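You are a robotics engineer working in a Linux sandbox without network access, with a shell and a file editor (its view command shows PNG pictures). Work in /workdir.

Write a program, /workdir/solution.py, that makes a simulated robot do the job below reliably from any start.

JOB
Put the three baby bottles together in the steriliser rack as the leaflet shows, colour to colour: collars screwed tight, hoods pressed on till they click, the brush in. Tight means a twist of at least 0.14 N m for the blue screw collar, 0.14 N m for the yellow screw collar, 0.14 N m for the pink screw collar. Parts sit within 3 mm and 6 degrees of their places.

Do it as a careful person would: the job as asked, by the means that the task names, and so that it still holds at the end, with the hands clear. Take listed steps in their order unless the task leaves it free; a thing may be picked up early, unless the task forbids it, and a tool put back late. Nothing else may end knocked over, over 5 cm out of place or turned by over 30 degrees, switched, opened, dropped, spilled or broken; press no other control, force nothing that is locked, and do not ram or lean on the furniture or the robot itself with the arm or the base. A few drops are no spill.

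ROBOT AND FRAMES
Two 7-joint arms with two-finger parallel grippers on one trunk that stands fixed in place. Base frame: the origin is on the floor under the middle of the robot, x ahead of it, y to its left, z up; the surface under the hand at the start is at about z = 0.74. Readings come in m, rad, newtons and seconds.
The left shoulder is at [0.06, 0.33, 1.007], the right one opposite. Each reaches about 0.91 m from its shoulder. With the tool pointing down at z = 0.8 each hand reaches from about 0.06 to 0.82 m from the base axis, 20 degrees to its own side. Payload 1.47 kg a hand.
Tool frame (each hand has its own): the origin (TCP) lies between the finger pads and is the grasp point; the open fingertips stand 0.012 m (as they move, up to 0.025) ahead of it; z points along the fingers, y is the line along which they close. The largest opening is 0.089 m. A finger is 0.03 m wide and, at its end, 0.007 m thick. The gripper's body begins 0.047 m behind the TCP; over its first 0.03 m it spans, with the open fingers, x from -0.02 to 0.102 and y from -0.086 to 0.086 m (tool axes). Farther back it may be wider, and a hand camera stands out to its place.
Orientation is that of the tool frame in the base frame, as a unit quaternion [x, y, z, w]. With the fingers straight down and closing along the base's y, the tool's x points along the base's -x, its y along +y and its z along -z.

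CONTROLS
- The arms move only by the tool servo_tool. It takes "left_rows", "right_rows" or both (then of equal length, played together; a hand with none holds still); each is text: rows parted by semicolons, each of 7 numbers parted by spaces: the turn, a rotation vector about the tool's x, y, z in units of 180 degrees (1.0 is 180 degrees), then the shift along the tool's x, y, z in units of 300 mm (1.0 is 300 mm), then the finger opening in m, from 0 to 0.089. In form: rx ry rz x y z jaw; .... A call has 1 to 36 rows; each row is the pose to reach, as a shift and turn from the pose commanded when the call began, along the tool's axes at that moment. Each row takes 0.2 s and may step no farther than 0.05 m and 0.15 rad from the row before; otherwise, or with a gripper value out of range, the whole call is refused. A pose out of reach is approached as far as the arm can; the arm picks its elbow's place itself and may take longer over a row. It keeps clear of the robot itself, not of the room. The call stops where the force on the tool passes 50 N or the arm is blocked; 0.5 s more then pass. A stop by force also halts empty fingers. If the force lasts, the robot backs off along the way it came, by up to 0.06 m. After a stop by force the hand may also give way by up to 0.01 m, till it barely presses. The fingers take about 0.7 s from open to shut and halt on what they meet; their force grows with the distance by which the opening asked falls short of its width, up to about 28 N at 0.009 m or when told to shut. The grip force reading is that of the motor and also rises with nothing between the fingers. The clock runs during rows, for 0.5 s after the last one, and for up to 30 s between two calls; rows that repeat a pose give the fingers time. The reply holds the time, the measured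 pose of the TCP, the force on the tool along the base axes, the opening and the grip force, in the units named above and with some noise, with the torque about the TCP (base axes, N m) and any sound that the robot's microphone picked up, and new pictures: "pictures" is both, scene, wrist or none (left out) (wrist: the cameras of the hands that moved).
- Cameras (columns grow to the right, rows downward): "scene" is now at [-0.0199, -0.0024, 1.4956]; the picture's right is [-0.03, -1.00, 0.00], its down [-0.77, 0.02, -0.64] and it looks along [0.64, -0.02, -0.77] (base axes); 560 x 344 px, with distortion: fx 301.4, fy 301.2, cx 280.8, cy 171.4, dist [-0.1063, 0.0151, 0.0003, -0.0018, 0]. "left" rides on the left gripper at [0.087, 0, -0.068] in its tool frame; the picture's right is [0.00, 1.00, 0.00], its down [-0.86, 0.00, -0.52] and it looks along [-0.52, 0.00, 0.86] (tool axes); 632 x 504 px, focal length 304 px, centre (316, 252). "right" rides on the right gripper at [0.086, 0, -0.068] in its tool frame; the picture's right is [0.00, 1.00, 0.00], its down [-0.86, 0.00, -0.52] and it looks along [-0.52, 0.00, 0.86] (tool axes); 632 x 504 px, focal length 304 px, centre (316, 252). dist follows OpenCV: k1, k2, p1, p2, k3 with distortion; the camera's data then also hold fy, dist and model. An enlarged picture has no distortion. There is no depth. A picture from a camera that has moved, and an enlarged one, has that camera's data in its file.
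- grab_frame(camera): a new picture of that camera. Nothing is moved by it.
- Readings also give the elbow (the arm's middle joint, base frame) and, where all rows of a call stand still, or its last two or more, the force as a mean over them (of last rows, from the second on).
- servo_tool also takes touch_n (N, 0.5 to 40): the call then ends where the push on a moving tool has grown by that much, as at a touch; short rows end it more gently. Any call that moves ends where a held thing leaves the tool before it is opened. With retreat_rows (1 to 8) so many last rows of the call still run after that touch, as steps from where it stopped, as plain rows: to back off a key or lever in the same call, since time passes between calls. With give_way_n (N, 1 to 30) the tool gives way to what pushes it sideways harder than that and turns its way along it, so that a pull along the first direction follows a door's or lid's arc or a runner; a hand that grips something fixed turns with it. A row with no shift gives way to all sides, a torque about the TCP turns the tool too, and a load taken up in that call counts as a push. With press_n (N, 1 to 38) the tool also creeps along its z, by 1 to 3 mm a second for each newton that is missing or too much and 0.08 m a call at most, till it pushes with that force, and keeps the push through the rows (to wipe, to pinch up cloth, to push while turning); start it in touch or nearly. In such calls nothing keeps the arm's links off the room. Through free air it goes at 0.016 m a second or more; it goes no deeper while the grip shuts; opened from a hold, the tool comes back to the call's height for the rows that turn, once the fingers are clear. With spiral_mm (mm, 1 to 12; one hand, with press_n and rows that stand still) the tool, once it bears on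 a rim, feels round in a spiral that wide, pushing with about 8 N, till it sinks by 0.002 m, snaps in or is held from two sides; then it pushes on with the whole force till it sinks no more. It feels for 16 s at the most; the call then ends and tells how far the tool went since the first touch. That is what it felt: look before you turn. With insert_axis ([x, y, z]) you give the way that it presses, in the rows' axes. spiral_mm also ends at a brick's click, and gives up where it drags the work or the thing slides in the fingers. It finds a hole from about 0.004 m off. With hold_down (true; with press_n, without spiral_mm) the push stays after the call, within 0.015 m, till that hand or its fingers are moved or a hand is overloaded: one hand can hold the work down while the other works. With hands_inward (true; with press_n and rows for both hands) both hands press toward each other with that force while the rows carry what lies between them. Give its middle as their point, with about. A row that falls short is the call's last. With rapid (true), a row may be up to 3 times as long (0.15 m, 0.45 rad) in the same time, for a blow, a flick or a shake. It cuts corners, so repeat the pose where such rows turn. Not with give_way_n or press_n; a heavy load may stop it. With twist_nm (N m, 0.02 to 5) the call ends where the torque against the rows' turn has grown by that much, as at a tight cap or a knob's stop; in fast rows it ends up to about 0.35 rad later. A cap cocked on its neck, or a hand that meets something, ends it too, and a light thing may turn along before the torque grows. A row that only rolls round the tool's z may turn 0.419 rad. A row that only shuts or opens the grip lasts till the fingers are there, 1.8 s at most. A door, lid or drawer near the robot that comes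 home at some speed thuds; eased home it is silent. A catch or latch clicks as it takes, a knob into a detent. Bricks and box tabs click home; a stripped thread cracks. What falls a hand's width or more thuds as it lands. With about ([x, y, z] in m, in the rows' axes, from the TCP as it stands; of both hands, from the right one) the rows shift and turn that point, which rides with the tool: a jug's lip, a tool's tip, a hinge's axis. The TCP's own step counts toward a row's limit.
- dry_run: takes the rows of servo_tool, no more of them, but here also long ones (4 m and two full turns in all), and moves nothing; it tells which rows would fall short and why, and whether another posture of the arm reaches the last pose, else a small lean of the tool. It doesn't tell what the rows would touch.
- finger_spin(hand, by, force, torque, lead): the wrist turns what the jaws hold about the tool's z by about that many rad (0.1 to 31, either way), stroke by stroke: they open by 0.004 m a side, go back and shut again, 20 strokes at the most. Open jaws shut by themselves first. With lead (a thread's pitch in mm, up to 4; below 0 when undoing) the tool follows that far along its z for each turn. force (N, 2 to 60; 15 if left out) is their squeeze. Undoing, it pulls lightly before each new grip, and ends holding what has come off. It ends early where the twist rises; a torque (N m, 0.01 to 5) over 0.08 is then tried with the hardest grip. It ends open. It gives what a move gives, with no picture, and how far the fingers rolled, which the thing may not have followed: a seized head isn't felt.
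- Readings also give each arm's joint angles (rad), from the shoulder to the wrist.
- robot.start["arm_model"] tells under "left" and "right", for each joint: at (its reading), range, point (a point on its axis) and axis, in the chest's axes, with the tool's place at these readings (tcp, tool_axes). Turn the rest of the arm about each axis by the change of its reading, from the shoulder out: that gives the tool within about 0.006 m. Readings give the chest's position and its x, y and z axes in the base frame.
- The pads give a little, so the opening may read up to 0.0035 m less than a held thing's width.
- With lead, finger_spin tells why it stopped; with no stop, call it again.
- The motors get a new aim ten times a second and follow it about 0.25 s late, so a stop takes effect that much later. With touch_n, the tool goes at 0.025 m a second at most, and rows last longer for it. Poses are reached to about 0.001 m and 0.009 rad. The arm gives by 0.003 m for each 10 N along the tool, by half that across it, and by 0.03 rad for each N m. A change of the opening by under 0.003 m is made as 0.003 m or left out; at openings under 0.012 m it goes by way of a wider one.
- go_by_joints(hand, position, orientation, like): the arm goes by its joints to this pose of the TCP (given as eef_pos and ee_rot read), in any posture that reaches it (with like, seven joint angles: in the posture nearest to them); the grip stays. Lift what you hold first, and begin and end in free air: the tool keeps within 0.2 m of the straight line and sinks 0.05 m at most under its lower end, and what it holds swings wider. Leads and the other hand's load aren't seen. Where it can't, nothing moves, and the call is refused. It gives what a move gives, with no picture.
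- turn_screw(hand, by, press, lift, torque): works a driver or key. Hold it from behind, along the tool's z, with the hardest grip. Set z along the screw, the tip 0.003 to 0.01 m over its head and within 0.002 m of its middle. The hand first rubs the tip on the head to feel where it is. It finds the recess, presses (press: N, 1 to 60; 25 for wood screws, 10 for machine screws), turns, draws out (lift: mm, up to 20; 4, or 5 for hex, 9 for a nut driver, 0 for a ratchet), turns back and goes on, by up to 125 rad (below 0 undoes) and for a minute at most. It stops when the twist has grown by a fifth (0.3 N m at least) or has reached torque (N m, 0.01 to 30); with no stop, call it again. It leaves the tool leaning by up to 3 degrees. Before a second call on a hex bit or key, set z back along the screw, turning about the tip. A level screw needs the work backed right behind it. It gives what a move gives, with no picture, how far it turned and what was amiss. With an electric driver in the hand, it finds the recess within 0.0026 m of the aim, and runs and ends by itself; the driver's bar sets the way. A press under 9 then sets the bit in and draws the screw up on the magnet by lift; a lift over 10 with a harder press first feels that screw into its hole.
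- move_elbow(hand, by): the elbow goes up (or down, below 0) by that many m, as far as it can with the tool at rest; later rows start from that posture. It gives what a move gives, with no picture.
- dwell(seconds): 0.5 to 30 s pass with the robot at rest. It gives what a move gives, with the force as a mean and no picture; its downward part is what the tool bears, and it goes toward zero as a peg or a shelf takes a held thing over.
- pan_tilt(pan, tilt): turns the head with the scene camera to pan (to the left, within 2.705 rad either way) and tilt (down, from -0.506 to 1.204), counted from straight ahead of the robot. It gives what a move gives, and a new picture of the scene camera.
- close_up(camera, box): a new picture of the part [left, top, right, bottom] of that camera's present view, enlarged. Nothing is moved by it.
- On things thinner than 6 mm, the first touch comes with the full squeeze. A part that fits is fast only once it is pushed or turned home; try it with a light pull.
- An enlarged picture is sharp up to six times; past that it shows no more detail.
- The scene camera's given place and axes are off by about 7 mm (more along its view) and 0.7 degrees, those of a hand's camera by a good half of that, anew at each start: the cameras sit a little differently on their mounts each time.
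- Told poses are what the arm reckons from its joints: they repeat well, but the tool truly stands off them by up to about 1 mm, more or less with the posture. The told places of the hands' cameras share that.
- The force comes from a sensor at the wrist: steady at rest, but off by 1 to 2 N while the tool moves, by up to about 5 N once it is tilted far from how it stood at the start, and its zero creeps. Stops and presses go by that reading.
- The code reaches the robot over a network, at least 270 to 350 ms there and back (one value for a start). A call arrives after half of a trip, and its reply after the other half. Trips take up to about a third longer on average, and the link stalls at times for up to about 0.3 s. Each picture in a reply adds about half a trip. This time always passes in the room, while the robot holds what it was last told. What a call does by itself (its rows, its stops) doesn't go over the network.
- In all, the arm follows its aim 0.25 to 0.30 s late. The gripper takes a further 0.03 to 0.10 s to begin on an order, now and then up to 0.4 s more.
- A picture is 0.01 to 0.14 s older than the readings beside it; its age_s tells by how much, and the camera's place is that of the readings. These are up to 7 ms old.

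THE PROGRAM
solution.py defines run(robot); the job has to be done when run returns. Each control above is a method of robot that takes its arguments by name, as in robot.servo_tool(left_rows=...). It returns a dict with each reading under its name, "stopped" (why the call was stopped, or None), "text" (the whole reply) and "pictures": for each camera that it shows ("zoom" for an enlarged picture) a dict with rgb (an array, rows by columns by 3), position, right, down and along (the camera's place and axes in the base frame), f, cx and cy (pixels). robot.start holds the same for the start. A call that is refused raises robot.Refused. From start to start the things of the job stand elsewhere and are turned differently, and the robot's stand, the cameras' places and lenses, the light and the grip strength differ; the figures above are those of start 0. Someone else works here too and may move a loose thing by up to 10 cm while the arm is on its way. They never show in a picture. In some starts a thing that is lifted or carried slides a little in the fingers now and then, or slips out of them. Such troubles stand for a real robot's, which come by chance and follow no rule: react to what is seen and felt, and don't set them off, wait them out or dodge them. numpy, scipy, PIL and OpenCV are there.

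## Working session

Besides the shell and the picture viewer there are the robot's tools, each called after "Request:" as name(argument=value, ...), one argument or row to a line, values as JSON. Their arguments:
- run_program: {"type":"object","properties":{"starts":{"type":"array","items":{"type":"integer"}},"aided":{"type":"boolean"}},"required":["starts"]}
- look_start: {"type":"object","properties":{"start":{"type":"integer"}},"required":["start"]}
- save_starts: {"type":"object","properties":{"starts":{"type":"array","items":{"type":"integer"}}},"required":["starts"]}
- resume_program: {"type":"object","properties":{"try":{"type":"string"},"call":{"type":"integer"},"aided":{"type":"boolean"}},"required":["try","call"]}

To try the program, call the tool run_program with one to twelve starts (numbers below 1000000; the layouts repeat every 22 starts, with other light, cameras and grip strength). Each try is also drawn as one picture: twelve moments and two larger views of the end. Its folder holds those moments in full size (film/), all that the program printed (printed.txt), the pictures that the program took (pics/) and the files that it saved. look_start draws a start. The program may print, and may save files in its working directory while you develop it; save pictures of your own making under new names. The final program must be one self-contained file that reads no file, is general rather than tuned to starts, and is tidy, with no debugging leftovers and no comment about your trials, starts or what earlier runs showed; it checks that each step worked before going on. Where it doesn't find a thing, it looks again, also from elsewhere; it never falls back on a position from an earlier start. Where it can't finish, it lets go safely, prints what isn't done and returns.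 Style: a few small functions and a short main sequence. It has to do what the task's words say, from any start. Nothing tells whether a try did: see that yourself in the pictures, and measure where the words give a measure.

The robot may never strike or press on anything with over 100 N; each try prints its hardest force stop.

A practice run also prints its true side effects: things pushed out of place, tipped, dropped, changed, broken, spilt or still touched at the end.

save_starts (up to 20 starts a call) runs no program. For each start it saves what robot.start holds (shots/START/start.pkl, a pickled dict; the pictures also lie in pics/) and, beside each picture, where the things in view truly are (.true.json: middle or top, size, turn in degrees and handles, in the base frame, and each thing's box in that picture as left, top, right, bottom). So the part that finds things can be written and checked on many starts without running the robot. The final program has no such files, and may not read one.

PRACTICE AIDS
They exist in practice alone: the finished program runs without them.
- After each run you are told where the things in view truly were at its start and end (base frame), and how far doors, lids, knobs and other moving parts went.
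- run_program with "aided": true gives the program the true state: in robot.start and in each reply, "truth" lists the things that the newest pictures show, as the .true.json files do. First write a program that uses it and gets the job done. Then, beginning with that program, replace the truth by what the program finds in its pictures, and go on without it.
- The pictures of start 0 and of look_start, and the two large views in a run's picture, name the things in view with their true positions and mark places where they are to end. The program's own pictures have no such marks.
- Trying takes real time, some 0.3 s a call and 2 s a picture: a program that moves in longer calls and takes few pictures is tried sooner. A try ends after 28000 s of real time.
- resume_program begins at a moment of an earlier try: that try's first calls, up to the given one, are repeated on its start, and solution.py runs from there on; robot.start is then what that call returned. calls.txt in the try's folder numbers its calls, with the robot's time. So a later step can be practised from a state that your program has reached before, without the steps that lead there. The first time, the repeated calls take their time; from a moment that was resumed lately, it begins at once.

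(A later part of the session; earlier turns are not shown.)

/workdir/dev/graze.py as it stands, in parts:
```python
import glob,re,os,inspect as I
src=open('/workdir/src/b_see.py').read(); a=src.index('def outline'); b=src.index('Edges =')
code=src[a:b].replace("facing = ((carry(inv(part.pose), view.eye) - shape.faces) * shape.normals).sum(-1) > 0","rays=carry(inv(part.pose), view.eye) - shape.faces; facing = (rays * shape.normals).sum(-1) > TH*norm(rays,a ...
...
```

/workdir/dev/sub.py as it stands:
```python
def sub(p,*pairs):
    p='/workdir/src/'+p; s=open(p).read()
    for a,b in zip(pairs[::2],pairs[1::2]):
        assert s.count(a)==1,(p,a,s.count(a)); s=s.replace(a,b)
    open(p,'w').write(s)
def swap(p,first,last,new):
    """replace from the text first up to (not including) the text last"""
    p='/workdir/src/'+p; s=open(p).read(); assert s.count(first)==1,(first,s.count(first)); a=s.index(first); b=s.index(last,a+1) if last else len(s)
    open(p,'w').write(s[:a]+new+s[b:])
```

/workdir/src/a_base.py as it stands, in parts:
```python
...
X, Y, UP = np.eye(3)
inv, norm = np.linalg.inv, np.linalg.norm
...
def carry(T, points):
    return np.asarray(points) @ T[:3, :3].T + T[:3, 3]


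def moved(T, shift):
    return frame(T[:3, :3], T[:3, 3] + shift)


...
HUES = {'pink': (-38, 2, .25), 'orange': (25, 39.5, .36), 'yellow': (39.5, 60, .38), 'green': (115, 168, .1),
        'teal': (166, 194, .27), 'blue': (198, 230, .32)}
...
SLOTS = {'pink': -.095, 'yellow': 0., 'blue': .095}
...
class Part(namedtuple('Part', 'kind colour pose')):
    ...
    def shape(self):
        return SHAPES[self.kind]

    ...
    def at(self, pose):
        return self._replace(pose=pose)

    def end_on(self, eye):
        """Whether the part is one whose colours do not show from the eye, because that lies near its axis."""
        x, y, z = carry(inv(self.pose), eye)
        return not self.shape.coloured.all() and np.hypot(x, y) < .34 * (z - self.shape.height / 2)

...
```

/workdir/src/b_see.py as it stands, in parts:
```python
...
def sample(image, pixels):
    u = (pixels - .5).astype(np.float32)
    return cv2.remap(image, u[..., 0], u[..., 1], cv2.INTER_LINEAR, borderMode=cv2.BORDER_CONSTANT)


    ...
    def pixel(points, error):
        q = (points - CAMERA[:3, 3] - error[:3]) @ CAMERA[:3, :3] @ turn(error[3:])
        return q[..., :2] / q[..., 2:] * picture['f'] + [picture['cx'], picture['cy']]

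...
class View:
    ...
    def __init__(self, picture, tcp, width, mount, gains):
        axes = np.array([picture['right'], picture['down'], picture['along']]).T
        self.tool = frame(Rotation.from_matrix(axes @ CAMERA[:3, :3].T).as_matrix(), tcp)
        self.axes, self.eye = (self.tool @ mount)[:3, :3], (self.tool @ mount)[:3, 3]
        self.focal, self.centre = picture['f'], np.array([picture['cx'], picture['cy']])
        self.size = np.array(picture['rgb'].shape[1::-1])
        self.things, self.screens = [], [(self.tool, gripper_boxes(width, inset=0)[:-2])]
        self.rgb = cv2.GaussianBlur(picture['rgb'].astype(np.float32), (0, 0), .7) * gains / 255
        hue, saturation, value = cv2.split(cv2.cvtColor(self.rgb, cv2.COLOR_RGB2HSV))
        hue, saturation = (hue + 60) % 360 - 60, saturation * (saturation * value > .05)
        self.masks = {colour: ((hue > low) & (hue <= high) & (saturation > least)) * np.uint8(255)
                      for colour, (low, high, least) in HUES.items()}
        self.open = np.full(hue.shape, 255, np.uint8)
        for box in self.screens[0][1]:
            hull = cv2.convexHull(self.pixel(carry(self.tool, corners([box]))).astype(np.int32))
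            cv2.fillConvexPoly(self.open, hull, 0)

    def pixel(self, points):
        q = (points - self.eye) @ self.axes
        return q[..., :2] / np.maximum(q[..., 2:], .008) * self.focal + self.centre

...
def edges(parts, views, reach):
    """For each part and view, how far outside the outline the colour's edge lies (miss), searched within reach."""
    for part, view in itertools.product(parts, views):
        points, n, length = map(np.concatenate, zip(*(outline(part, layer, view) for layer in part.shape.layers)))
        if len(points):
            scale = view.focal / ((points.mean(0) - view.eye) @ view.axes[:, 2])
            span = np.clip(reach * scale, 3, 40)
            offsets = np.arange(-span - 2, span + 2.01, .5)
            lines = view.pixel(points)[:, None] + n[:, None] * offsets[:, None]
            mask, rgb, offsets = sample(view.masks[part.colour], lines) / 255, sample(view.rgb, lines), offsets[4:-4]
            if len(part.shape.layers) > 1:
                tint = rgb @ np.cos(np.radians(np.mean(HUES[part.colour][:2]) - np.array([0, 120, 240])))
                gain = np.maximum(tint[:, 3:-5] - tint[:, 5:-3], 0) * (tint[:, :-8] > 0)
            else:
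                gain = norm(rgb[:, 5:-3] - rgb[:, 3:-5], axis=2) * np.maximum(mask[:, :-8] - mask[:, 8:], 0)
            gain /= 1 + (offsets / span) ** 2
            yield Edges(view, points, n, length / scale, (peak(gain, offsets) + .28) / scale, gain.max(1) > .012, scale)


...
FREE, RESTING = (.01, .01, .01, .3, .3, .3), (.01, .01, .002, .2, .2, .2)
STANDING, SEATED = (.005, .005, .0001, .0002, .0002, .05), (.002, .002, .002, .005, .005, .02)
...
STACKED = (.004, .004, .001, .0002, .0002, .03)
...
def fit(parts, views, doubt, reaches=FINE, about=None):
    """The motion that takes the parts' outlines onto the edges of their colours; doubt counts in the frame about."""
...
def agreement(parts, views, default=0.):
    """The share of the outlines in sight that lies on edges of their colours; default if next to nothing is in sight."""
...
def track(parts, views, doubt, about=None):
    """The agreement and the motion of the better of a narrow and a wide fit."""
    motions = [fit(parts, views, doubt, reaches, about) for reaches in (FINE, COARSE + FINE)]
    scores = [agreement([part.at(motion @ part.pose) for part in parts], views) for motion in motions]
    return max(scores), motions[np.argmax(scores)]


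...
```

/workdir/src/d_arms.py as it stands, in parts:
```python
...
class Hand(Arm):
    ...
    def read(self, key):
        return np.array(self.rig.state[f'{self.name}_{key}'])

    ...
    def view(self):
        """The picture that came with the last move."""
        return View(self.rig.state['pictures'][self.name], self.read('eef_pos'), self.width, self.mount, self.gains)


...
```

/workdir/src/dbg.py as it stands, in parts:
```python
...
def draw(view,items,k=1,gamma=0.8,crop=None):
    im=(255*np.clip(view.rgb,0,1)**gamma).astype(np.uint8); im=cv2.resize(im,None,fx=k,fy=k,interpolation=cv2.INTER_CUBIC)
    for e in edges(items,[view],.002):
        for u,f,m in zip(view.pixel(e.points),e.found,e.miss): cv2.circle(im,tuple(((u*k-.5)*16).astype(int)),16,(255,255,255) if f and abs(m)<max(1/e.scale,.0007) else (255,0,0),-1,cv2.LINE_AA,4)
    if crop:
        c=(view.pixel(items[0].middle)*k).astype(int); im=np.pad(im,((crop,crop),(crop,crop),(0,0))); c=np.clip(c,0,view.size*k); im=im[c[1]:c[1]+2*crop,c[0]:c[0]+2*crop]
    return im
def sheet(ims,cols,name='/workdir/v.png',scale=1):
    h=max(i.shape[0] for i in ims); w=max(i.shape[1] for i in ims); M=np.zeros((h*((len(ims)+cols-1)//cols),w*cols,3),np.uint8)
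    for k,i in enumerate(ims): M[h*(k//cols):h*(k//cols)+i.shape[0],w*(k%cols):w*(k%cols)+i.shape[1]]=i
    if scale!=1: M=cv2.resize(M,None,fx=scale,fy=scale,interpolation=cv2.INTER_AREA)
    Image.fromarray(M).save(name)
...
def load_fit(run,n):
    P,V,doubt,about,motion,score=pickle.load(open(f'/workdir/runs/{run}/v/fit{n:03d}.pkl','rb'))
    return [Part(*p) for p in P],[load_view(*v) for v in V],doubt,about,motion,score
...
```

View /workdir/v.png

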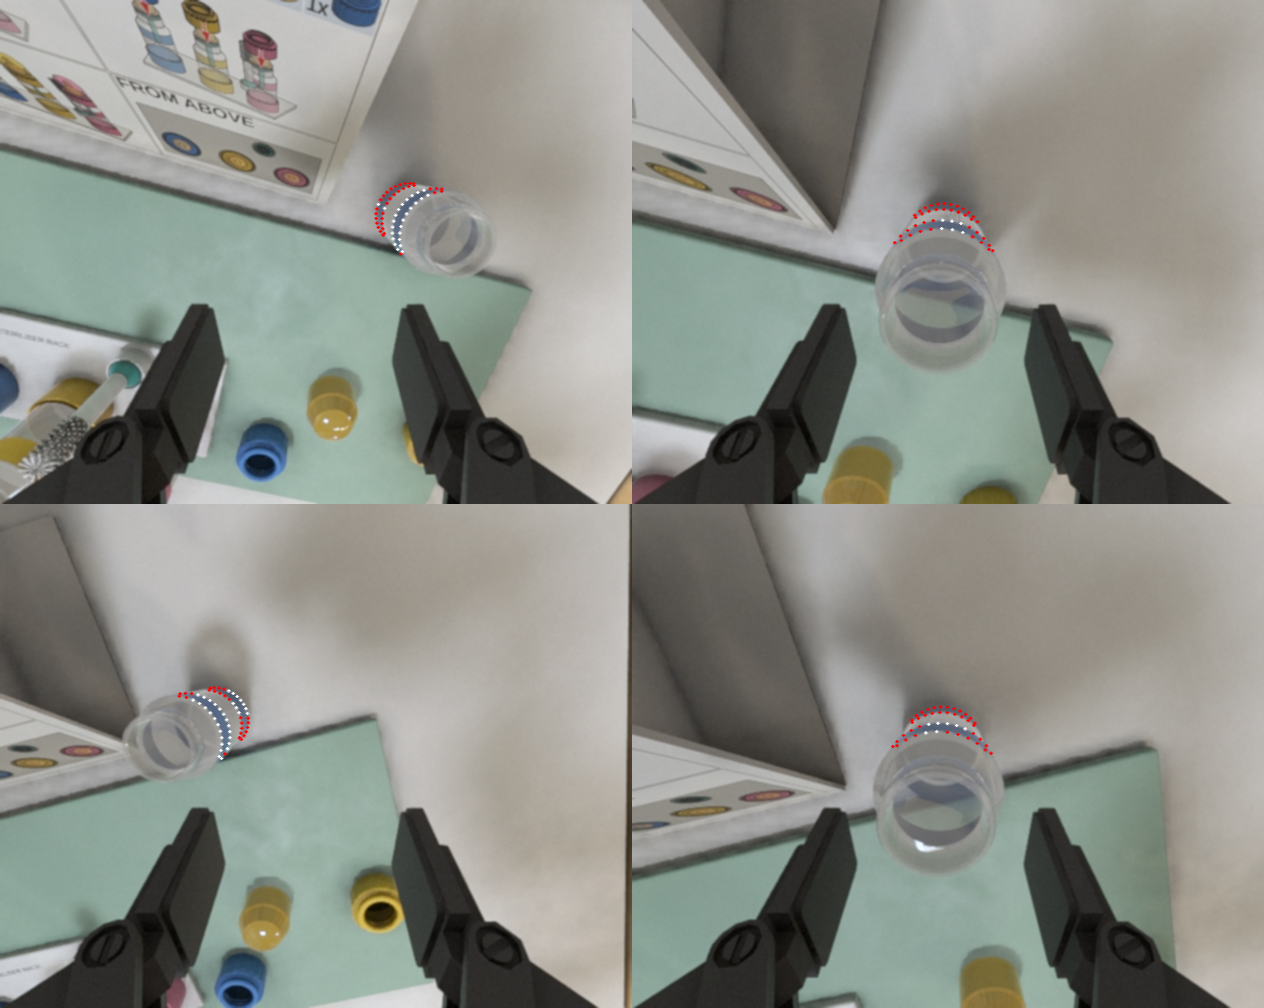

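```bash
cd /workdir; cat > dev/sights.py <<'E'
import glob,re,os
R=[]
for d in RUNS:
    run=os.path.basename(d)
    for l in open(d+'/trace.txt'):
        m=re.match(r'\s+fit(\d+) (?!held)(.*?) n=([12]) was=\S+ score=(\S+).*err=\[(.*?)\]',l)
        if not m: continue
        n=int(m[1]); P,V,doubt,about,motion,score=pickle.load(open(f'{d}/v/fit{n:03d}.pkl','rb'))
        if len(P)>1 or doubt not in (STANDING,RESTING,STACKED): continue
        P,V,doubt,about,motion,score=load_fit(run,n); p=P[0].at(motion@P[0].pose)
        x,y,z=carry(inv(p.pose),V[-1].eye)
        R.append((run,n,p.kind,p.colour,len(V),doubt==STACKED,agreement([p],V),agreement([p],V[-1:],1),np.hypot(x,y)/(z-p.shape.height/2),norm(np.array(m[5].split(),float))))
pickle.dump(R,open(OUT,'wb'))
E
(echo "import glob;RUNS=sorted(glob.glob('/workdir/runs/04[567]*')+glob.glob('/workdir/runs/055*'))[0::2];OUT='/tmp/s0.pkl'"; cat dev/sights.py)|src/py &
sleep 1; (echo "import glob;RUNS=sorted(glob.glob('/workdir/runs/04[567]*')+glob.glob('/workdir/runs/055*'))[1::2];OUT='/tmp/s1.pkl'"; cat dev/sights.py)|src/py; wait
python3 - <<'E'
import pickle,numpy as np
R=pickle.load(open('/tmp/s0.pkl','rb'))+pickle.load(open('/tmp/s1.pkl','rb'))
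for k in ('brush','bottle','vent','teat','collar','hood'):
  for st in (False,True):
    G=sorted([r for r in R if r[2]==k and r[5]==st and r[9]<3],key=lambda r:min(r[6],r[7]))
    if G: print(k,'stacked' if st else 'loose',len(G),'pct',np.round(np.percentile([min(r[6],r[7]) for r in G],[0,1,5,25,50]),2)); print('    ',' '.join(f"{r[0][1:3]}_{r[0][9:]}#{r[1]}:{r[3][0]}{r[4]}:{r[6]:.2f}/{r[7]:.2f}@{r[8]:.2f}" for r in G[:9]))
print('moved:',' '.join(f"{r[0][1:3]}_{r[0][9:]}#{r[1]}:{r[2]}{r[4]}:{r[6]:.2f}/{r[7]:.2f}e{r[9]:.0f}" for r in R if r[9]>=3))
E
```

```text
brush loose 84 pct [0.35 0.36 0.59 0.65 0.68]
     46_33#2:t2:0.35/1.00@0.28 46_33#1:t1:0.36/0.58@0.38 46_31#1:t1:0.54/0.75@0.37 46_31#2:t2:0.54/1.00@0.28 45_24#2:t2:0.59/1.00@0.30 45_24#1:t1:0.59/0.80@0.37 55_83#1:t1:0.59/0.81@0.37 55_83#2:t2:0.60/1.00@0.28 45_12#2:t2:0.62/0.68@0.57
bottle loose 283 pct [0.12 0.24 0.53 0.68 0.75]
     55_85#72:b2:0.29/0.12@0.35 55_85#54:b2:0.30/0.23@0.35 55_85#78:b2:0.37/0.24@0.35 55_85#66:b2:0.30/0.24@0.35 55_85#60:b2:0.39/0.24@0.35 47_55#35:p1:0.36/0.43@0.40 47_55#36:p2:0.36/1.00@0.34 47_62#64:b2:0.51/0.38@0.35 46_40#74:b2:0.51/0.38@0.37
bottle stacked 244 pct [0.75 0.77 0.81 0.85 0.86]
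     45_12#257:p1:0.75/0.85@6.01 45_24#277:y1:0.75/0.88@6.12 46_36#290:y2:0.77/0.80@-6.08 46_28#257:y1:0.77/0.89@5.16 55_83#249:y1:0.78/0.89@5.59 47_50#247:y1:0.78/0.91@5.46 45_25#242:y2:0.79/0.80@-6.92 45_24#278:y2:0.79/0.84@-6.25 46_36#301:b1:0.79/0.89@5.53
vent loose 231 pct [0.   0.51 0.63 0.7  0.76]
     46_44#71:t1:0.00/0.13@0.39 45_24#71:t1:0.49/0.62@0.37 55_79#120:t2:0.51/0.57@0.35 55_79#119:t1:0.51/0.62@0.67 46_42#107:t1:0.58/0.66@10.95 45_23#89:t1:0.61/0.69@4.63 46_40#140:t1:0.61/0.70@5.25 46_43#108:t2:0.61/0.61@-2.56 46_34#71:t1:0.62/0.71@5.24
vent stacked 120 pct [0.6  0.72 0.76 0.81 0.84]
     47_46#87:t1:0.60/0.73@0.36 47_66#87:t1:0.72/0.85@0.37 47_46#88:t2:0.73/1.00@0.51 55_69#88:t2:0.74/0.74@0.52 47_53#127:t1:0.75/0.89@0.36 47_55#127:t1:0.76/0.90@0.37 55_70#107:t1:0.76/0.90@0.34 55_83#117:t1:0.77/0.90@0.36 47_58#107:t1:0.77/0.90@0.37
teat loose 253 pct [0.53 0.54 0.6  0.7  0.77]
     47_57#137:o1:0.53/0.65@0.43 45_27#125:o1:0.54/0.67@0.44 45_32#133:o1:0.54/0.67@0.42 55_69#149:o1:0.54/0.67@0.43 47_45#153:o1:0.55/0.68@0.42 55_79#137:o1:0.55/0.68@0.43 47_60#149:o1:0.56/0.69@0.43 45_25#133:o1:0.58/0.72@0.41 55_88#167:o1:0.58/0.71@0.46
collar loose 253 pct [0.63 0.65 0.71 0.77 0.81]
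     55_71#251:y1:0.63/0.69@0.42 46_40#272:p1:0.64/0.70@0.43 46_33#203:y1:0.64/0.70@0.19 47_58#241:p1:0.66/0.72@0.44 47_55#233:p1:0.68/0.74@0.43 55_79#229:p1:0.69/0.75@0.42 55_79#211:y1:0.69/0.76@0.42 47_62#213:p1:0.69/0.76@0.43 55_81#193:y1:0.70/0.76@0.20
collar stacked 253 pct [0.78 0.8  0.82 0.84 0.86]
     45_30#248:b2:0.78/0.82@0.67 47_66#242:y2:0.80/0.84@0.70 47_46#253:b1:0.80/0.88@0.43 45_25#255:b1:0.81/0.88@0.42 47_60#268:b2:0.81/0.85@0.69 46_29#242:p2:0.81/0.82@0.68 47_57#303:b1:0.81/0.89@0.44 55_79#279:p1:0.81/0.89@0.43 45_23#258:b2:0.81/0.85@0.66
hood loose 269 pct [0.7  0.7  0.8  0.87 0.9 ]
     45_24#314:p2:0.70/0.74@9.60 47_46#275:p1:0.70/0.74@1.89 55_81#356:y2:0.70/0.71@0.79 55_81#355:y1:0.70/0.75@0.47 47_46#276:p2:0.71/0.75@10.10 45_24#313:p1:0.71/0.75@1.63 45_25#277:p1:0.71/0.75@0.43 45_26#277:p1:0.75/0.79@0.43 46_39#276:p1:0.75/0.80@0.43
hood stacked 248 pct [0.55 0.57 0.67 0.73 0.77]
     45_25#317:p1:0.55/0.59@0.36 47_62#325:p1:0.55/0.60@0.37 55_83#325:p1:0.57/0.61@0.38 46_39#316:p1:0.57/0.61@0.37 46_40#384:p1:0.61/0.66@0.37 45_25#318:p2:0.62/0.74@0.53 47_66#315:p1:0.65/0.70@0.36 47_62#326:p2:0.65/0.78@0.55 46_31#309:p1:0.66/0.70@0.36
moved: 45_12#71:vent1:0.77/0.86e3 45_12#89:vent1:0.76/0.85e3 45_12#90:vent2:0.83/0.91e3 45_12#107:vent1:0.78/0.86e3 45_12#161:teat1:0.83/0.95e3 45_12#162:teat2:0.86/0.91e3 45_12#259:collar1:0.83/0.91e4 45_24#113:vent1:0.75/0.84e3 45_24#114:vent2:0.77/0.81e3 45_26#71:vent1:0.72/0.81e4 45_26#72:vent2:0.74/0.76e5 45_26#89:vent1:0.73/0.81e5 45_26#90:vent2:0.73/0.78e5 45_26#126:teat2:0.40/0.13e64 45_30#239:bottle1:0.86/0.99e3 45_30#240:bottle2:0.92/1.00e3 45_30#270:hood2:0.47/0.04e93 46_34#107:vent1:0.64/0.72e4 46_34#108:vent2:0.70/0.77e4 46_34#175:teat1:0.84/0.97e3 46_38#71:vent1:0.72/0.81e3 46_38#89:vent1:0.68/0.76e4 46_38#185:teat1:0.80/0.92e5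 46_38#186:teat2:0.82/0.91e4 46_38#332:hood2:0.44/0.05e94 46_40#18:bottle2:0.89/0.92e4 46_40#91:vent1:0.77/0.86e4 46_40#115:vent1:0.43/0.56e9 46_40#182:vent1:0.64/0.73e3 46_43#143:teat1:0.84/0.96e8 46_43#144:teat2:0.75/0.83e7 46_43#197:collar1:0.78/0.84e4 46_43#198:collar2:0.70/0.64e4 47_45#87:vent1:0.82/0.95e5 47_45#88:vent2:0.79/0.80e5 47_45#111:vent1:0.72/0.80e4 47_45#112:vent2:0.76/0.84e4 47_45#189:teat2:0.85/0.98e5 47_45#354:hood1:0.69/0.74e3 47_50#72:vent2:0.42/0.12e58 47_50#119:vent1:0.77/0.85e4 47_50#120:vent2:0.78/0.83e4 47_50#157:teat1:0.84/0.96e4 47_54#85:vent1:0.77/0.86e4 47_54#149:vent1:0.83/0.97e4 47_56#71:vent1:0.71/0.79e3 47_56#91:vent1:0.74/0.82e3 47_56#111:vent1:0.70/0.79e4 47_56#127:vent1:0.61/0.75e4 47_56#128:vent2:0.74/0.79e6 47_58#131:teat1:0.61/0.74e6 47_58#132:teat2:0.78/0.98e6 47_58#194:teat2:0.90/0.97e3 47_58#349:hood1:0.67/0.71e3 55_69#71:vent1:0.76/0.84e4 55_69#72:vent2:0.78/0.83e3 55_69#111:vent1:0.74/0.83e4 55_69#127:vent1:0.74/0.88e6 55_69#128:vent2:0.71/0.72e6 55_69#167:teat1:0.79/0.92e4 55_69#315:hood1:0.69/0.73e3 55_71#71:vent1:0.77/0.85e5 55_71#72:vent2:0.80/0.86e4 55_71#107:vent1:0.78/0.92e6 55_71#108:vent2:0.74/0.73e7 55_71#208:collar2:0.50/0.09e86 55_74#71:vent1:0.78/0.86e3 55_74#72:vent2:0.75/0.75e3 55_74#127:vent1:0.78/0.92e6 55_74#128:vent2:0.75/0.75e5 55_74#258:hood2:0.48/0.05e58 55_81#91:vent1:0.75/0.83e5 55_81#92:vent2:0.76/0.82e4 55_81#111:vent1:0.71/0.80e4 55_81#112:vent2:0.72/0.76e3 55_81#149:teat1:0.81/0.93e5 55_81#150:teat2:0.47/0.14e65 55_85#1:brush1:0.56/0.77e3 55_85#2:brush2:0.56/1.00e3 55_87#71:vent1:0.67/0.76e3 55_87#111:vent1:0.69/0.77e4 55_87#149:teat1:0.81/0.95e5 45_23#108:vent2:0.78/0.84e3 45_25#71:vent1:0.73/0.82e4 45_25#72:vent2:0.77/0.83e5 45_25#107:vent1:0.72/0.81e5 45_25#108:vent2:0.74/0.80e3 45_25#126:teat2:0.35/0.13e65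 45_25#169:teat1:0.80/0.93e4 45_32#115:vent1:0.75/0.84e4 45_32#170:teat2:0.43/0.12e74 45_32#325:hood1:0.69/0.73e3 46_29#107:vent1:0.80/0.89e3 46_29#233:bottle1:0.86/0.99e4 46_29#234:bottle2:0.91/0.97e4 46_29#245:hood1:0.85/0.89e5 46_29#257:bottle1:0.86/0.99e3 46_29#258:bottle2:0.91/0.98e3 46_29#300:hood2:0.45/0.04e71 46_33#240:collar2:0.41/0.07e51 46_33#275:bottle1:0.81/0.93e4 46_33#276:bottle2:0.87/0.95e4 46_33#288:bottle2:0.88/0.95e3 46_36#125:teat1:0.67/0.79e9 46_36#126:teat2:0.71/0.89e3 46_36#187:teat1:0.86/0.98e6 46_36#188:teat2:0.83/0.87e4 46_36#199:vent1:0.41/0.55e10 46_39#150:teat1:0.81/0.93e11 46_39#151:teat2:0.78/0.90e3 46_42#1:brush1:0.61/0.82e4 46_42#2:brush2:0.62/1.00e4 46_42#89:vent1:0.70/0.79e8 46_42#90:vent2:0.70/0.75e4 46_42#143:teat1:0.82/0.96e4 46_44#102:vent1:0.44/0.57e8 47_46#111:vent1:0.74/0.83e3 47_46#257:hood1:0.93/0.97e3 47_55#154:teat2:0.36/0.13e52 47_57#79:vent1:0.69/0.78e4 47_57#99:vent1:0.77/0.86e4 47_60#71:vent1:0.75/0.83e4 47_60#72:vent2:0.78/0.86e3 47_60#111:vent1:0.75/0.84e4 47_60#167:teat1:0.80/0.91e5 47_60#168:teat2:0.83/0.92e5 47_66#91:vent1:0.65/0.74e3 55_70#149:teat1:0.79/0.92e6 55_73#1:brush1:0.60/0.81e3 55_73#2:brush2:0.59/1.00e3 55_73#87:vent1:0.76/0.90e5 55_73#88:vent2:0.77/0.82e4 55_73#251:hood1:0.84/0.89e4 55_79#79:vent1:0.68/0.77e3 55_79#138:teat2:0.30/0.13e54 55_83#177:teat1:0.84/0.98e7 55_83#256:bottle2:0.81/0.87e3 55_86#91:vent1:0.75/0.83e4 55_86#149:teat1:0.79/0.93e4 55_86#150:teat2:0.83/0.90e3 55_88#87:vent1:0.80/0.94e5 55_88#88:vent2:0.78/0.79e5 55_88#91:vent1:0.65/0.73e5 55_88#186:collar2:0.46/0.07e75
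```

```bash
cd /workdir; src/py <<'E'
ims=[]
for run,n in (('055_start85',54),('055_start85',72),('047_start55',35),('047_start62',64),('046_start33',1),('046_start40',74)):
    P,V,doubt,about,motion,score=load_fit(run,n); p=P[0].at(motion@P[0].pose); v=V[-1]
    im=draw(v,[p],k=3,crop=150); raw=draw(v,[p.at(moved(p.pose,UP*0))][:0] or [p],k=3,crop=150)
    hsv=cv2.cvtColor(v.rgb,cv2.COLOR_RGB2HSV); hue=(hsv[...,0]+60)%360-60; lo,hi,le=HUES[p.colour]
    m=np.dstack([((hue>lo)&(hue<=hi)&(hsv[...,1]>t))*255 for t in (le,le*.7,le*.45)]).astype(np.uint8)
    k=3;crop=150; m=cv2.resize(m,None,fx=k,fy=k,interpolation=cv2.INTER_NEAREST); c=(v.pixel(p.middle)*k).astype(int); m=np.pad(m,((crop,crop),(crop,crop),(0,0)))[c[1]:c[1]+2*crop,c[0]:c[0]+2*crop]
    ims+=[im,m]
sheet(ims,4)
E
```

```text
(no output)
```

View /workdir/v.png

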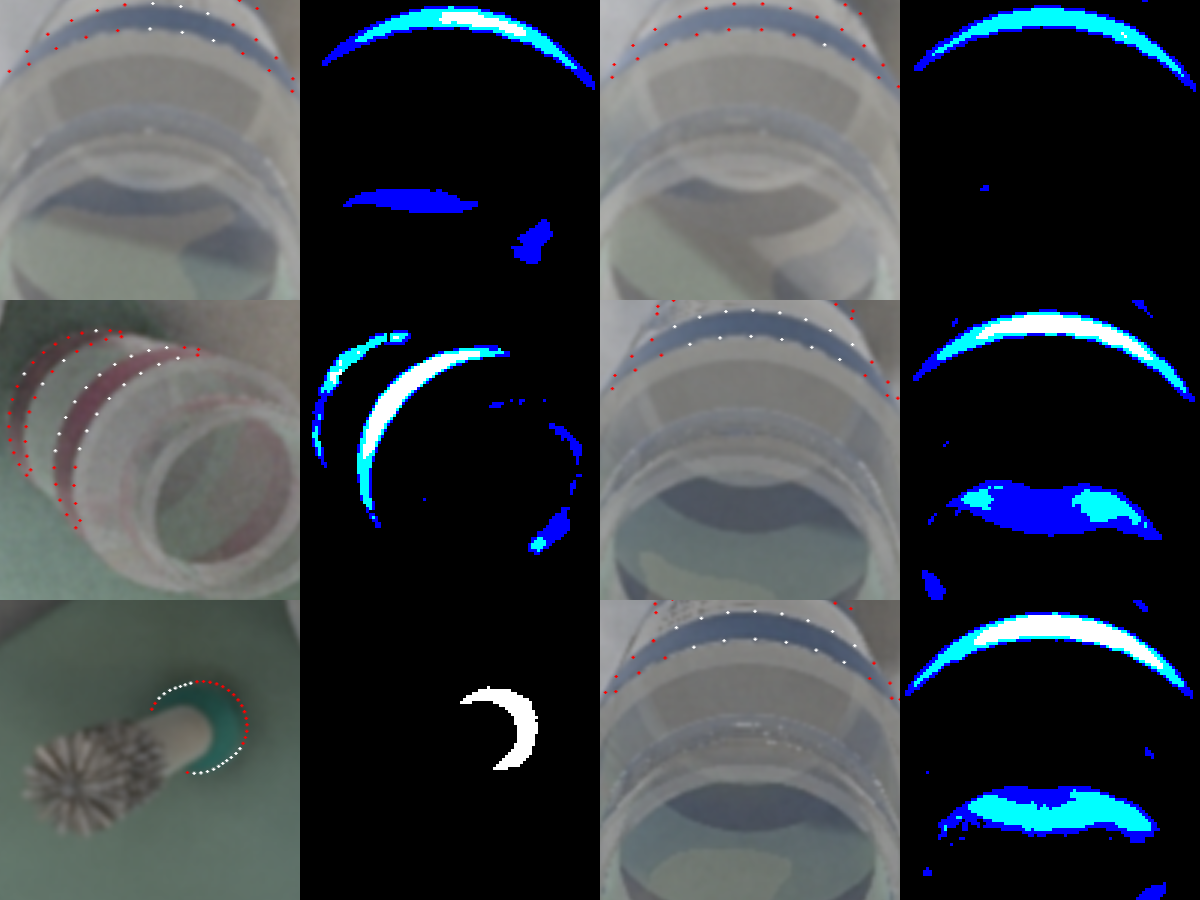

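```bash
cd /workdir; cp -r src /tmp/src_055; src/py <<'E'
exec(open('/workdir/dev/sub.py').read())
sub('a_base.py','''    def end_on(self, eye):
        """Whether the part is one whose colours do not show from the eye, because that lies near its axis."""
        x, y, z = carry(inv(self.pose), eye)
        return not self.shape.coloured.all() and np.hypot(x, y) < .34 * (z - self.shape.height / 2)''',
'''    def end_on(self, eye, cone=.34):
        """Whether the part is one whose colours do not show from the eye, because that lies near its axis."""
        x, y, z = carry(inv(self.pose), eye)
        return not self.shape.coloured.all() and np.hypot(x, y) < cone * (z - self.shape.height / 2)''')
sub('b_see.py','''        hue, saturation = (hue + 60) % 360 - 60, saturation * (saturation * value > .05)
        self.masks = {colour: ((hue > low) & (hue <= high) & (saturation > least)) * np.uint8(255)
                      for colour, (low, high, least) in HUES.items()}
''','''        hue = (hue + 60) % 360 - 60
        self.masks, self.faint = ({colour: ((hue > low) & (hue <= high) & (saturation > least * share)
                                            & (saturation * value > .05 * share)) * np.uint8(255)
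                                   for colour, (low, high, least) in HUES.items()} for share in (1, .55))
''','''            mask, rgb, offsets = sample(view.masks[part.colour], lines) / 255, sample(view.rgb, lines), offsets[4:-4]
''','''            masks = view.faint if part.end_on(view.eye, .55) else view.masks  # colours pale at a glancing look
            mask, rgb, offsets = sample(masks[part.colour], lines) / 255, sample(view.rgb, lines), offsets[4:-4]
''')
E
cat > dev/sights2.py <<'E'
import glob,re,os
R=[]
for d in RUNS:
    run=os.path.basename(d)
    for l in open(d+'/trace.txt'):
        m=re.match(r'\s+fit(\d+) (?!held)(.*?) n=([12]) was=\S+ score=(\S+).*err=\[(.*?)\]',l)
        if not m or not ('bottle' in m[2] or 'brush' in m[2]): continue
        n=int(m[1]); P,V,doubt,about,motion,score=pickle.load(open(f'{d}/v/fit{n:03d}.pkl','rb'))
        if len(P)>1 or doubt not in (STANDING,RESTING): continue
        P,V,doubt,about,motion,score=load_fit(run,n); old=P[0].at(motion@P[0].pose)
        if not any(old.end_on(v.eye,.55) for v in V): continue
        p=P[0].at(track(P,V,doubt)[1]@P[0].pose); e0=np.array(m[5].split(),float); e1=e0+(p.middle-old.middle)*1000
        x,y,z=carry(inv(p.pose),V[-1].eye)
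        gone=[]
        for sh in (X,Y,-X,-Y):
            q=P[0].at(moved(P[0].pose,sh*.05)); q=q.at(track([q],V[-1:],doubt)[1]@q.pose); gone.append(agreement([q],V[-1:],1) if not q.end_on(V[-1].eye) else 0)
        R.append((run,n,p.kind,p.colour,len(V),score,agreement([p],V),agreement([p],V[-1:],1),np.hypot(x,y)/(z-p.shape.height/2),norm(e0[:2]),norm(e1[:2]),max(gone)))
pickle.dump(R,open(OUT,'wb'))
E
(echo "import glob;RUNS=sorted(glob.glob('/workdir/runs/04[567]*')+glob.glob('/workdir/runs/055*'))[0::2];OUT='/tmp/s0.pkl'"; cat dev/sights2.py)|src/py &
sleep 1; (echo "import glob;RUNS=sorted(glob.glob('/workdir/runs/04[567]*')+glob.glob('/workdir/runs/055*'))[1::2];OUT='/tmp/s1.pkl'"; cat dev/sights2.py)|src/py; wait
python3 - <<'E'
import pickle,numpy as np
R=pickle.load(open('/tmp/s0.pkl','rb'))+pickle.load(open('/tmp/s1.pkl','rb'))
for k in ('brush','bottle'):
    G=sorted([r for r in R if r[2]==k],key=lambda r:min(r[6],r[7]))
    print(k,len(G),'pct',np.round(np.percentile([min(r[6],r[7]) for r in G],[0,1,5,25,50]),2),'err old',np.round(np.percentile([r[9] for r in G],[50,90,100]),2),'new',np.round(np.percentile([r[10] for r in G],[50,90,100]),2),'gone',np.round(np.percentile([r[11] for r in G],[50,90,100]),2)); print('    ',' '.join(f"{r[0][1:3]}_{r[0][9:]}#{r[1]}:{r[3][0]}{r[4]}:{r[5]:.2f}>{r[6]:.2f}/{r[7]:.2f}@{r[8]:.2f}" for r in G[:12]))
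E
```

```text
brush 90 pct [0.34 0.35 0.49 0.63 0.67] err old [1.12 2.42 4.14] new [1.14 3.01 4.78] gone [0.4  0.71 1.  ]
     46_36#2:t2:0.72>0.34/1.00@0.29 46_36#1:t1:0.72>0.35/0.56@0.39 45_24#2:t2:0.73>0.43/1.00@0.30 45_24#1:t1:0.73>0.43/0.64@0.37 55_88#1:t1:0.70>0.47/0.68@0.38 45_30#1:t1:0.65>0.53/0.73@0.38 45_30#2:t2:0.65>0.54/1.00@0.27 45_27#1:t1:0.62>0.55/0.76@0.38 45_27#2:t2:0.63>0.55/1.00@0.29 55_85#1:t1:0.56>0.56/0.77@0.39 55_85#2:t2:0.56>0.56/1.00@0.29 55_73#2:t2:0.59>0.59/1.00@0.28
bottle 254 pct [0.66 0.71 0.73 0.77 0.81] err old [0.58 1.32 1.97] new [0.56 1.39 2.02] gone [0.33 0.5  1.  ]
     46_42#36:p2:0.59>0.66/0.70@0.63 46_42#35:p1:0.55>0.68/0.75@0.41 46_40#55:p1:0.66>0.71/0.78@0.43 47_57#17:y1:0.67>0.72/0.79@0.42 46_29#36:p2:0.69>0.72/0.77@0.62 55_86#35:p1:0.57>0.72/0.79@0.41 46_38#17:y1:0.65>0.72/0.79@0.39 46_38#18:y2:0.65>0.72/1.00@0.30 46_36#17:y1:0.67>0.72/0.79@0.40 55_85#54:b2:0.30>0.72/0.74@0.35 46_38#36:p2:0.59>0.72/1.00@0.33 46_38#35:p1:0.59>0.72/0.79@0.41
```

```bash
cd /workdir; n=$(grep -n "does not sit" runs/055_start81/trace.txt | head -1 | cut -d: -f1); a=$(head -$n runs/055_start81/trace.txt | grep "^#" | tail -1 | cut -d' ' -f1 | tr -d '#'); echo $a; ./t3 055_start81 $((a-10)) $((a+32)) 170
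```

```text
402
#392 {l2,T6} p=[0.4411,-0.1487,0.7834] F=[0.2,0.2,-0.2] w=0.0588 
#393 {l1} p=[0.4409,-0.1487,0.7838] F=[0.1,-0.1,0.3] w=0.0464 
#394 {pic,l4} p=[0.4408,-0.1491,0.8338] F=[0.3,-0.4,0.0] w=0.0464 
 fit279 held yellow hood n=1 was=0.44 score=0.64 d=[-2.1 -0.6 -1.4] rot=1.7 err=[-1.5 -0.9 -1.1] tilt 21.2/22
 way left cost=0.2 w=0.049 slant=13 tilt=13 p=[0.5494 0.1531 0.9197]
#395 {l2} p=[0.4404,-0.149,0.9089] F=[0.5,-0.1,0.0] w=0.0464 
#396 go_by {left} p=[0.5599,0.1521,1.0379] F=[0.2,0.0,0.2] w=0.0464 
#397 {pic,l2} p=[0.5599,0.1521,1.0379] F=[0.0,-0.2,0.1] w=0.0464 
 fit283 held yellow hood n=1 was=0.71 score=0.73 d=[-0.2 0.1 -0.2] rot=0.4 err=[-2.4 0.5 0. ] tilt 0.5/1
 fit287 yellow bottle n=1 was=0.60 score=0.73 d=[1.2 0.1 0.9] rot=0.0 err=[ 0.6 -0.6 0.9] tilt 0.0/0
#398 {pic,l3,T6} p=[0.5506,0.1521,0.9639] F=[0.2,0.0,0.0] w=0.0464 
 fit288 held yellow hood n=1 was=0.69 score=0.69 d=[ 0.2 -0. -0.1] rot=0.0 err=[-2.7 0.5 0. ] tilt 0.2/0
 fit292 yellow bottle n=2 was=0.66 score=0.72 d=[ 0. -0. 0.9] rot=0.0 err=[ 0.6 -0.6 0.9] tilt 0.0/0
#399 {l1,T6} p=[0.5507,0.1521,0.9641] F=[0.1,-0.1,0.3] w=0.0464 
#400 {l12,T6} p=[0.5524,0.1534,0.9237] F=[0.2,0.2,0.1] w=0.05 stopped in row 11: TOUCH
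#401 {l1} p=[0.5522,0.1526,0.9241] F=[-0.1,0.0,0.3] w=0.06 
#402 {pic,l7} p=[0.5706,0.1525,1.042] F=[0.1,-0.1,0.4] w=0.06 
 fit293 yellow hood n=1 was=0.21 score=0.67 d=[ 7.9 -1.2 3.7] rot=0.3 err=[2.5 0.2 1.7] tilt 0.3/9
 fit294 yellow hood n=1 was=0.21 score=0.76 d=[ 5.6 -1.1 2.2] rot=8.0 err=[0.2 0.3 0.2] tilt 8.0/9
 TROUBLE the part does not sit in its place
#403 go_by {left} p=[0.3007,0.5197,1.0604] F=[0.4,-0.1,0.1] w=0.06 
 fit295 pink collar n=4 was=0.77 score=0.90 d=[-1. 0.6 -0.4] rot=0.2 err=[-0.3 -0. -0.4] tilt 0.2/0
 fit296 pink collar n=4 was=0.77 score=0.90 d=[-1. 0.6 -0.3] rot=0.9 err=[-0.3 -0.1 -0.3] tilt 0.9/0
 fit297 blue collar n=4 was=0.73 score=0.84 d=[-1.1 0. 1.5] rot=0.1 err=[-0.5 -0.6 1.5] tilt 0.1/0
 fit298 blue collar n=4 was=0.73 score=0.85 d=[-1.1 0. 1.6] rot=0.2 err=[-0.5 -0.6 1.6] tilt 0.2/0
 survey #409 rack [0.5437 0.1524 0.76 ] 3 loose; 16 done
 == hood pink #409
 way left cost=0.8 w=0.049 slant=0 tilt=0 p=[0.5635 0.4279 0.788 ]
#410 go_by {right} p=[0.3002,-0.2583,1.0606] F=[-0.6,1.1,1.2] w=0.0888 
#411 go_by {left} p=[0.5632,0.4272,0.9832] F=[0.0,0.0,0.2] w=0.0888 
#412 {pic,l3} p=[0.563,0.4269,0.9078] F=[0.1,-0.1,0.0] w=0.0588 
 fit299 pink hood n=1 was=0.76 score=0.83 d=[-0.7 0.3 0.1] rot=0.0 err=[-0.1 0.2 0.8] tilt 0.0/0
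#413 {pic,l3,T6} p=[0.5624,0.4275,0.8329] F=[-0.1,-0.1,0.3] w=0.0588 
 fit300 pink hood n=2 was=0.87 score=0.87 d=[ 0. -0. 0.1] rot=0.0 err=[-0.1 0.2 0.9] tilt 0.0/0
#414 {l2,T6} p=[0.5624,0.4277,0.7882] F=[0.3,0.6,0.2] w=0.0588 
#415 {l1} p=[0.562,0.4277,0.7878] F=[0.2,0.4,0.5] w=0.046 
#416 {pic,l4} p=[0.5626,0.4276,0.8382] F=[0.2,-0.5,0.3] w=0.046 
 fit301 held pink hood n=1 was=0.76 score=0.89 d=[-0.9 -0.5 -0.3] rot=0.3 err=[-1.6 -0.5 -0.4] tilt 0.3/0
 way left cost=0.1 w=0.049 slant=0 tilt=0 p=[0.544 0.0572 0.9196]
#417 {l4} p=[0.5622,0.428,0.9872] F=[0.3,0.3,-0.2] w=0.046 
#418 go_by {left} p=[0.5434,0.0554,1.0393] F=[0.1,0.1,0.2] w=0.046 
#419 {pic,l2} p=[0.5447,0.058,1.0393] F=[0.0,0.0,0.0] w=0.046 
 fit305 held pink hood n=1 was=0.82 score=0.83 d=[ 0.1 -0.1 0.2] rot=0.1 err=[-1.6 0. -0.1] tilt 0.3/1
 fit309 yellow bottle n=1 was=0.62 score=0.72 d=[-0.4 0.7 -0.2] rot=0.0 err=[ 0.3 -0.9 -0.2] tilt 0.0/0
#420 {pic,l3,T6} p=[0.5438,0.0592,0.9634] F=[0.0,0.1,0.3] w=0.046 
 fit310 held pink hood n=1 was=0.72 score=0.72 d=[-0. -0. 0.] rot=0.2 err=[-0.5 0.2 -0. ] tilt 0.4/1
 fit314 yellow bottle n=2 was=0.70 score=0.70 d=[0.3 0.1 0.1] rot=0.0 err=[ 0.6 -0.8 0.1] tilt 0.0/0
#421 {l1,T6} p=[0.5437,0.0582,0.9647] F=[0.1,0.1,-0.1] w=0.046 
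#422 {l12,T6} p=[0.544,0.0579,0.9189] F=[-1.1,0.4,4.9] w=0.0496 
#423 {l1} p=[0.5438,0.0579,0.9189] F=[0.3,0.3,0.4] w=0.0596 
#424 {pic,l7} p=[0.5433,0.0582,1.0364] F=[0.2,0.0,0.3] w=0.0596 
 fit315 pink hood n=1 was=0.59 score=0.69 d=[ 0.7 -1. 2. ] rot=0.0 err=[ 1. -0.9 2. ] tilt 0.0/0
 fit316 pink hood n=1 was=0.59 score=0.71 d=[ 4.3 -2.2 6.1] rot=12.5 err=[ 4.7 -2.1 6.1] tilt 12.6/0
 == hood blue #424
 way left cost=1.0 w=0.049 slant=15 tilt=15 p=[0.384 0.3928 0.776 ]
#425 go_by {left} p=[0.4051,0.395,0.9928] F=[0.1,0.2,0.2] w=0.0596 
#426 {pic,l4} p=[0.405,0.395,0.8936] F=[0.3,0.5,0.3] w=0.0596 
 fit317 blue hood n=1 was=0.83 score=0.94 d=[-0.4 0.6 -0.1] rot=0.0 err=[ 0.3 -0.2 1.2] tilt 0.0/0
#427 {pic,l3,T6} p=[0.3948,0.3942,0.8197] F=[0.1,-0.1,0.4] w=0.0596 
 fit318 blue hood n=2 was=0.93 score=0.94 d=[-0.2 -0.1 -0.2] rot=0.0 err=[ 0.1 -0.3 1. ] tilt 0.1/0
#428 {l2,T6} p=[0.3828,0.3928,0.7754] F=[0.4,-0.1,0.3] w=0.0596 
#429 {l1} p=[0.3828,0.393,0.7757] F=[0.2,0.1,0.3] w=0.046 
#430 {pic,l4} p=[0.3829,0.393,0.8255] F=[-0.1,0.0,-0.1] w=0.046 
 fit319 held blue hood n=1 was=0.52 score=0.74 d=[-1.3 -0.4 0.5] rot=0.5 err=[-1.6 0.2 -0.1] tilt 0.5/0
 way left cost=0.1 w=0.049 slant=14 tilt=14 p=[0.5492 0.2472 0.9187]
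#431 {l4} p=[0.3827,0.3932,0.9999] F=[0.2,0.3,0.1] w=0.046 
#432 go_by {left} p=[0.5595,0.246,1.0366] F=[0.1,0.0,0.0] w=0.046 
#433 {pic,l2} p=[0.5605,0.245,1.0368] F=[0.2,-0.1,0.2] w=0.046 
 fit323 held blue hood n=1 was=0.78 score=0.78 d=[-0.2 -0. 0. ] rot=0.1 err=[-2. -0.1 1.1] tilt 0.1/1
 fit327 yellow bottle n=1 was=0.52 score=0.69 d=[ 0.1 -0.1 1.8] rot=0.0 err=[ 0.7 -1. 1.8] tilt 0.0/0
#434 {pic,l3,T6} p=[0.5493,0.2471,0.9634] F=[0.2,0.1,0.4] w=0.046 
 fit328 held blue hood n=1 was=0.75 score=0.74 d=[0. 0. 0.] rot=0.2 err=[-1.2 0. 0.8] tilt 0.2/1
 fit332 yellow bottle n=2 was=0.50 score=0.67 d=[-0.3 0.2 1.2] rot=0.0 err=[ 0.3 -0.8 1.2] tilt 0.0/0
```

```bash
cd /workdir; src/py <<'E'
exec(open('/workdir/dev/sub.py').read())
sub('b_see.py','''        self.masks, self.faint = ({colour: ((hue > low) & (hue <= high) & (saturation > least * share)
                                            & (saturation * value > .05 * share)) * np.uint8(255)
                                   for colour, (low, high, least) in HUES.items()} for share in (1, .55))
''','''        self.masks, self.faint = ({colour: ((hue > low) & (hue <= high) & (saturation > least * (share if colour in SLOTS else 1))
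                                            & (saturation * value > .05 * share)) * np.uint8(255)
                                   for colour, (low, high, least) in HUES.items()} for share in (1, .55))
''')
E
cat > /tmp/rep.py <<'E'
import pickle,numpy as np
R=pickle.load(open('/tmp/s0.pkl','rb'))+pickle.load(open('/tmp/s1.pkl','rb'))
for k in ('brush','bottle'):
    G=sorted([r for r in R if r[2]==k],key=lambda r:min(r[6],r[7]))
    print(k,len(G),'pct',np.round(np.percentile([min(r[6],r[7]) for r in G],[0,1,5,25,50]),2),'err old',np.round(np.percentile([r[9] for r in G],[50,90,100]),2),'new',np.round(np.percentile([r[10] for r in G],[50,90,100]),2),'gone',np.round(np.percentile([r[11] for r in G],[50,90,100]),2)); print('    ',' '.join(f"{r[0][1:3]}_{r[0][9:]}#{r[1]}:{r[3][0]}{r[4]}:{r[5]:.2f}>{r[6]:.2f}/{r[7]:.2f}@{r[8]:.2f}" for r in G[:12]))
E
(echo "import glob;RUNS=sorted(glob.glob('/workdir/runs/04[567]*')+glob.glob('/workdir/runs/055*'))[0::2];OUT='/tmp/s0.pkl'"; cat dev/sights2.py)|src/py &
sleep 1; (echo "import glob;RUNS=sorted(glob.glob('/workdir/runs/04[567]*')+glob.glob('/workdir/runs/055*'))[1::2];OUT='/tmp/s1.pkl'"; cat dev/sights2.py)|src/py; wait; python3 /tmp/rep.py
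```

```text
brush 90 pct [0.56 0.56 0.59 0.64 0.69] err old [1.12 2.42 4.14] new [1.26 3.01 4.78] gone [0.39 0.71 1.  ]
     55_85#1:t1:0.56>0.56/0.77@0.39 55_85#2:t2:0.56>0.56/1.00@0.29 45_24#1:t1:0.73>0.59/0.80@0.37 55_73#2:t2:0.59>0.59/1.00@0.28 45_24#2:t2:0.73>0.59/1.00@0.30 55_83#1:t1:0.59>0.59/0.81@0.37 55_83#2:t2:0.60>0.60/1.00@0.28 55_73#1:t1:0.60>0.60/0.81@0.39 46_33#1:t1:0.64>0.62/0.83@0.39 46_33#2:t2:0.64>0.62/1.00@0.29 55_74#1:t1:0.62>0.62/0.83@0.36 55_74#2:t2:0.62>0.62/1.00@0.27
bottle 254 pct [0.66 0.71 0.73 0.77 0.81] err old [0.58 1.32 1.97] new [0.56 1.39 2.02] gone [0.33 0.5  1.  ]
     46_42#36:p2:0.59>0.66/0.70@0.63 46_42#35:p1:0.55>0.68/0.75@0.41 46_40#55:p1:0.66>0.71/0.78@0.43 47_57#17:y1:0.67>0.72/0.79@0.42 46_29#36:p2:0.69>0.72/0.77@0.62 55_86#35:p1:0.57>0.72/0.79@0.41 46_38#17:y1:0.65>0.72/0.79@0.39 46_38#18:y2:0.65>0.72/1.00@0.30 46_36#17:y1:0.67>0.72/0.79@0.40 55_85#54:b2:0.30>0.72/0.74@0.35 46_38#36:p2:0.59>0.72/1.00@0.33 46_38#35:p1:0.59>0.72/0.79@0.41
```

```bash
cd /workdir; src/py <<'E'
exec(open('/workdir/dev/sub.py').read())
sub('b_see.py','''        hue = (hue + 60) % 360 - 60
        self.masks, self.faint = ({colour: ((hue > low) & (hue <= high) & (saturation > least * (share if colour in SLOTS else 1))
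                                            & (saturation * value > .05 * share)) * np.uint8(255)
''','''        hue, saturation = (hue + 60) % 360 - 60, saturation * (saturation * value > .05)
        self.masks, self.faint = ({colour: ((hue > low) & (hue <= high) & (saturation > least * share)) * np.uint8(255)
''','''            masks = view.faint if part.end_on(view.eye, .55) else view.masks  # colours pale at a glancing look
            mask, rgb, offsets = sample(masks[part.colour], lines) / 255, sample(view.rgb, lines), offsets[4:-4]
''','''            glancing = part.kind == 'bottle' and part.end_on(view.eye, .55)  # its bands look pale from there
            mask = sample((view.faint if glancing else view.masks)[part.colour], lines) / 255
            rgb, offsets = sample(view.rgb, lines), offsets[4:-4]
''')
E
python3 - <<'E'
s=open('/workdir/dev/sights2.py').read()
s=s.replace("for sh in (X,Y,-X,-Y):","for sh in (X,Y,-X,-Y,X*.6,Y*.6,-X*.6,-Y*.6) if len(V)==2 else ():").replace("q=q.at(track([q],V[-1:],doubt)[1]@q.pose); ","").replace("max(gone)","max(gone+[0])")
open('/workdir/dev/sights2.py','w').write(s)
E
(echo "import glob;RUNS=sorted(glob.glob('/workdir/runs/04[567]*')+glob.glob('/workdir/runs/055*'))[0::2];OUT='/tmp/s0.pkl'"; cat dev/sights2.py)|src/py &
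sleep 1; (echo "import glob;RUNS=sorted(glob.glob('/workdir/runs/04[567]*')+glob.glob('/workdir/runs/055*'))[1::2];OUT='/tmp/s1.pkl'"; cat dev/sights2.py)|src/py; wait; python3 /tmp/rep.py
```

```text
brush 90 pct [0.56 0.56 0.59 0.64 0.69] err old [1.12 2.42 4.14] new [1.26 3.01 4.78] gone [0.18 1.   1.  ]
     55_85#1:t1:0.56>0.56/0.77@0.39 55_85#2:t2:0.56>0.56/1.00@0.29 45_24#1:t1:0.73>0.59/0.80@0.37 55_73#2:t2:0.59>0.59/1.00@0.28 45_24#2:t2:0.73>0.59/1.00@0.30 55_83#1:t1:0.59>0.59/0.81@0.37 55_83#2:t2:0.60>0.60/1.00@0.28 55_73#1:t1:0.60>0.60/0.81@0.39 46_33#1:t1:0.64>0.62/0.83@0.39 46_33#2:t2:0.64>0.62/1.00@0.29 55_74#1:t1:0.62>0.62/0.83@0.36 55_74#2:t2:0.62>0.62/1.00@0.27
bottle 254 pct [0.56 0.64 0.72 0.77 0.81] err old [0.58 1.32 1.97] new [0.55 1.39 2.02] gone [0.14 1.   1.  ]
     46_33#36:p2:0.40>0.56/1.00@0.32 46_33#35:p1:0.40>0.56/0.63@0.40 47_55#35:p1:0.36>0.63/0.70@0.40 47_55#36:p2:0.36>0.64/1.00@0.34 46_42#36:p2:0.59>0.66/0.70@0.63 46_42#35:p1:0.55>0.68/0.75@0.40 55_86#35:p1:0.57>0.70/0.78@0.41 46_40#55:p1:0.66>0.71/0.78@0.43 46_29#36:p2:0.69>0.71/0.77@0.62 55_85#35:p1:0.69>0.71/0.78@0.44 47_57#17:y1:0.67>0.72/0.79@0.42 46_38#17:y1:0.65>0.72/0.79@0.39
```

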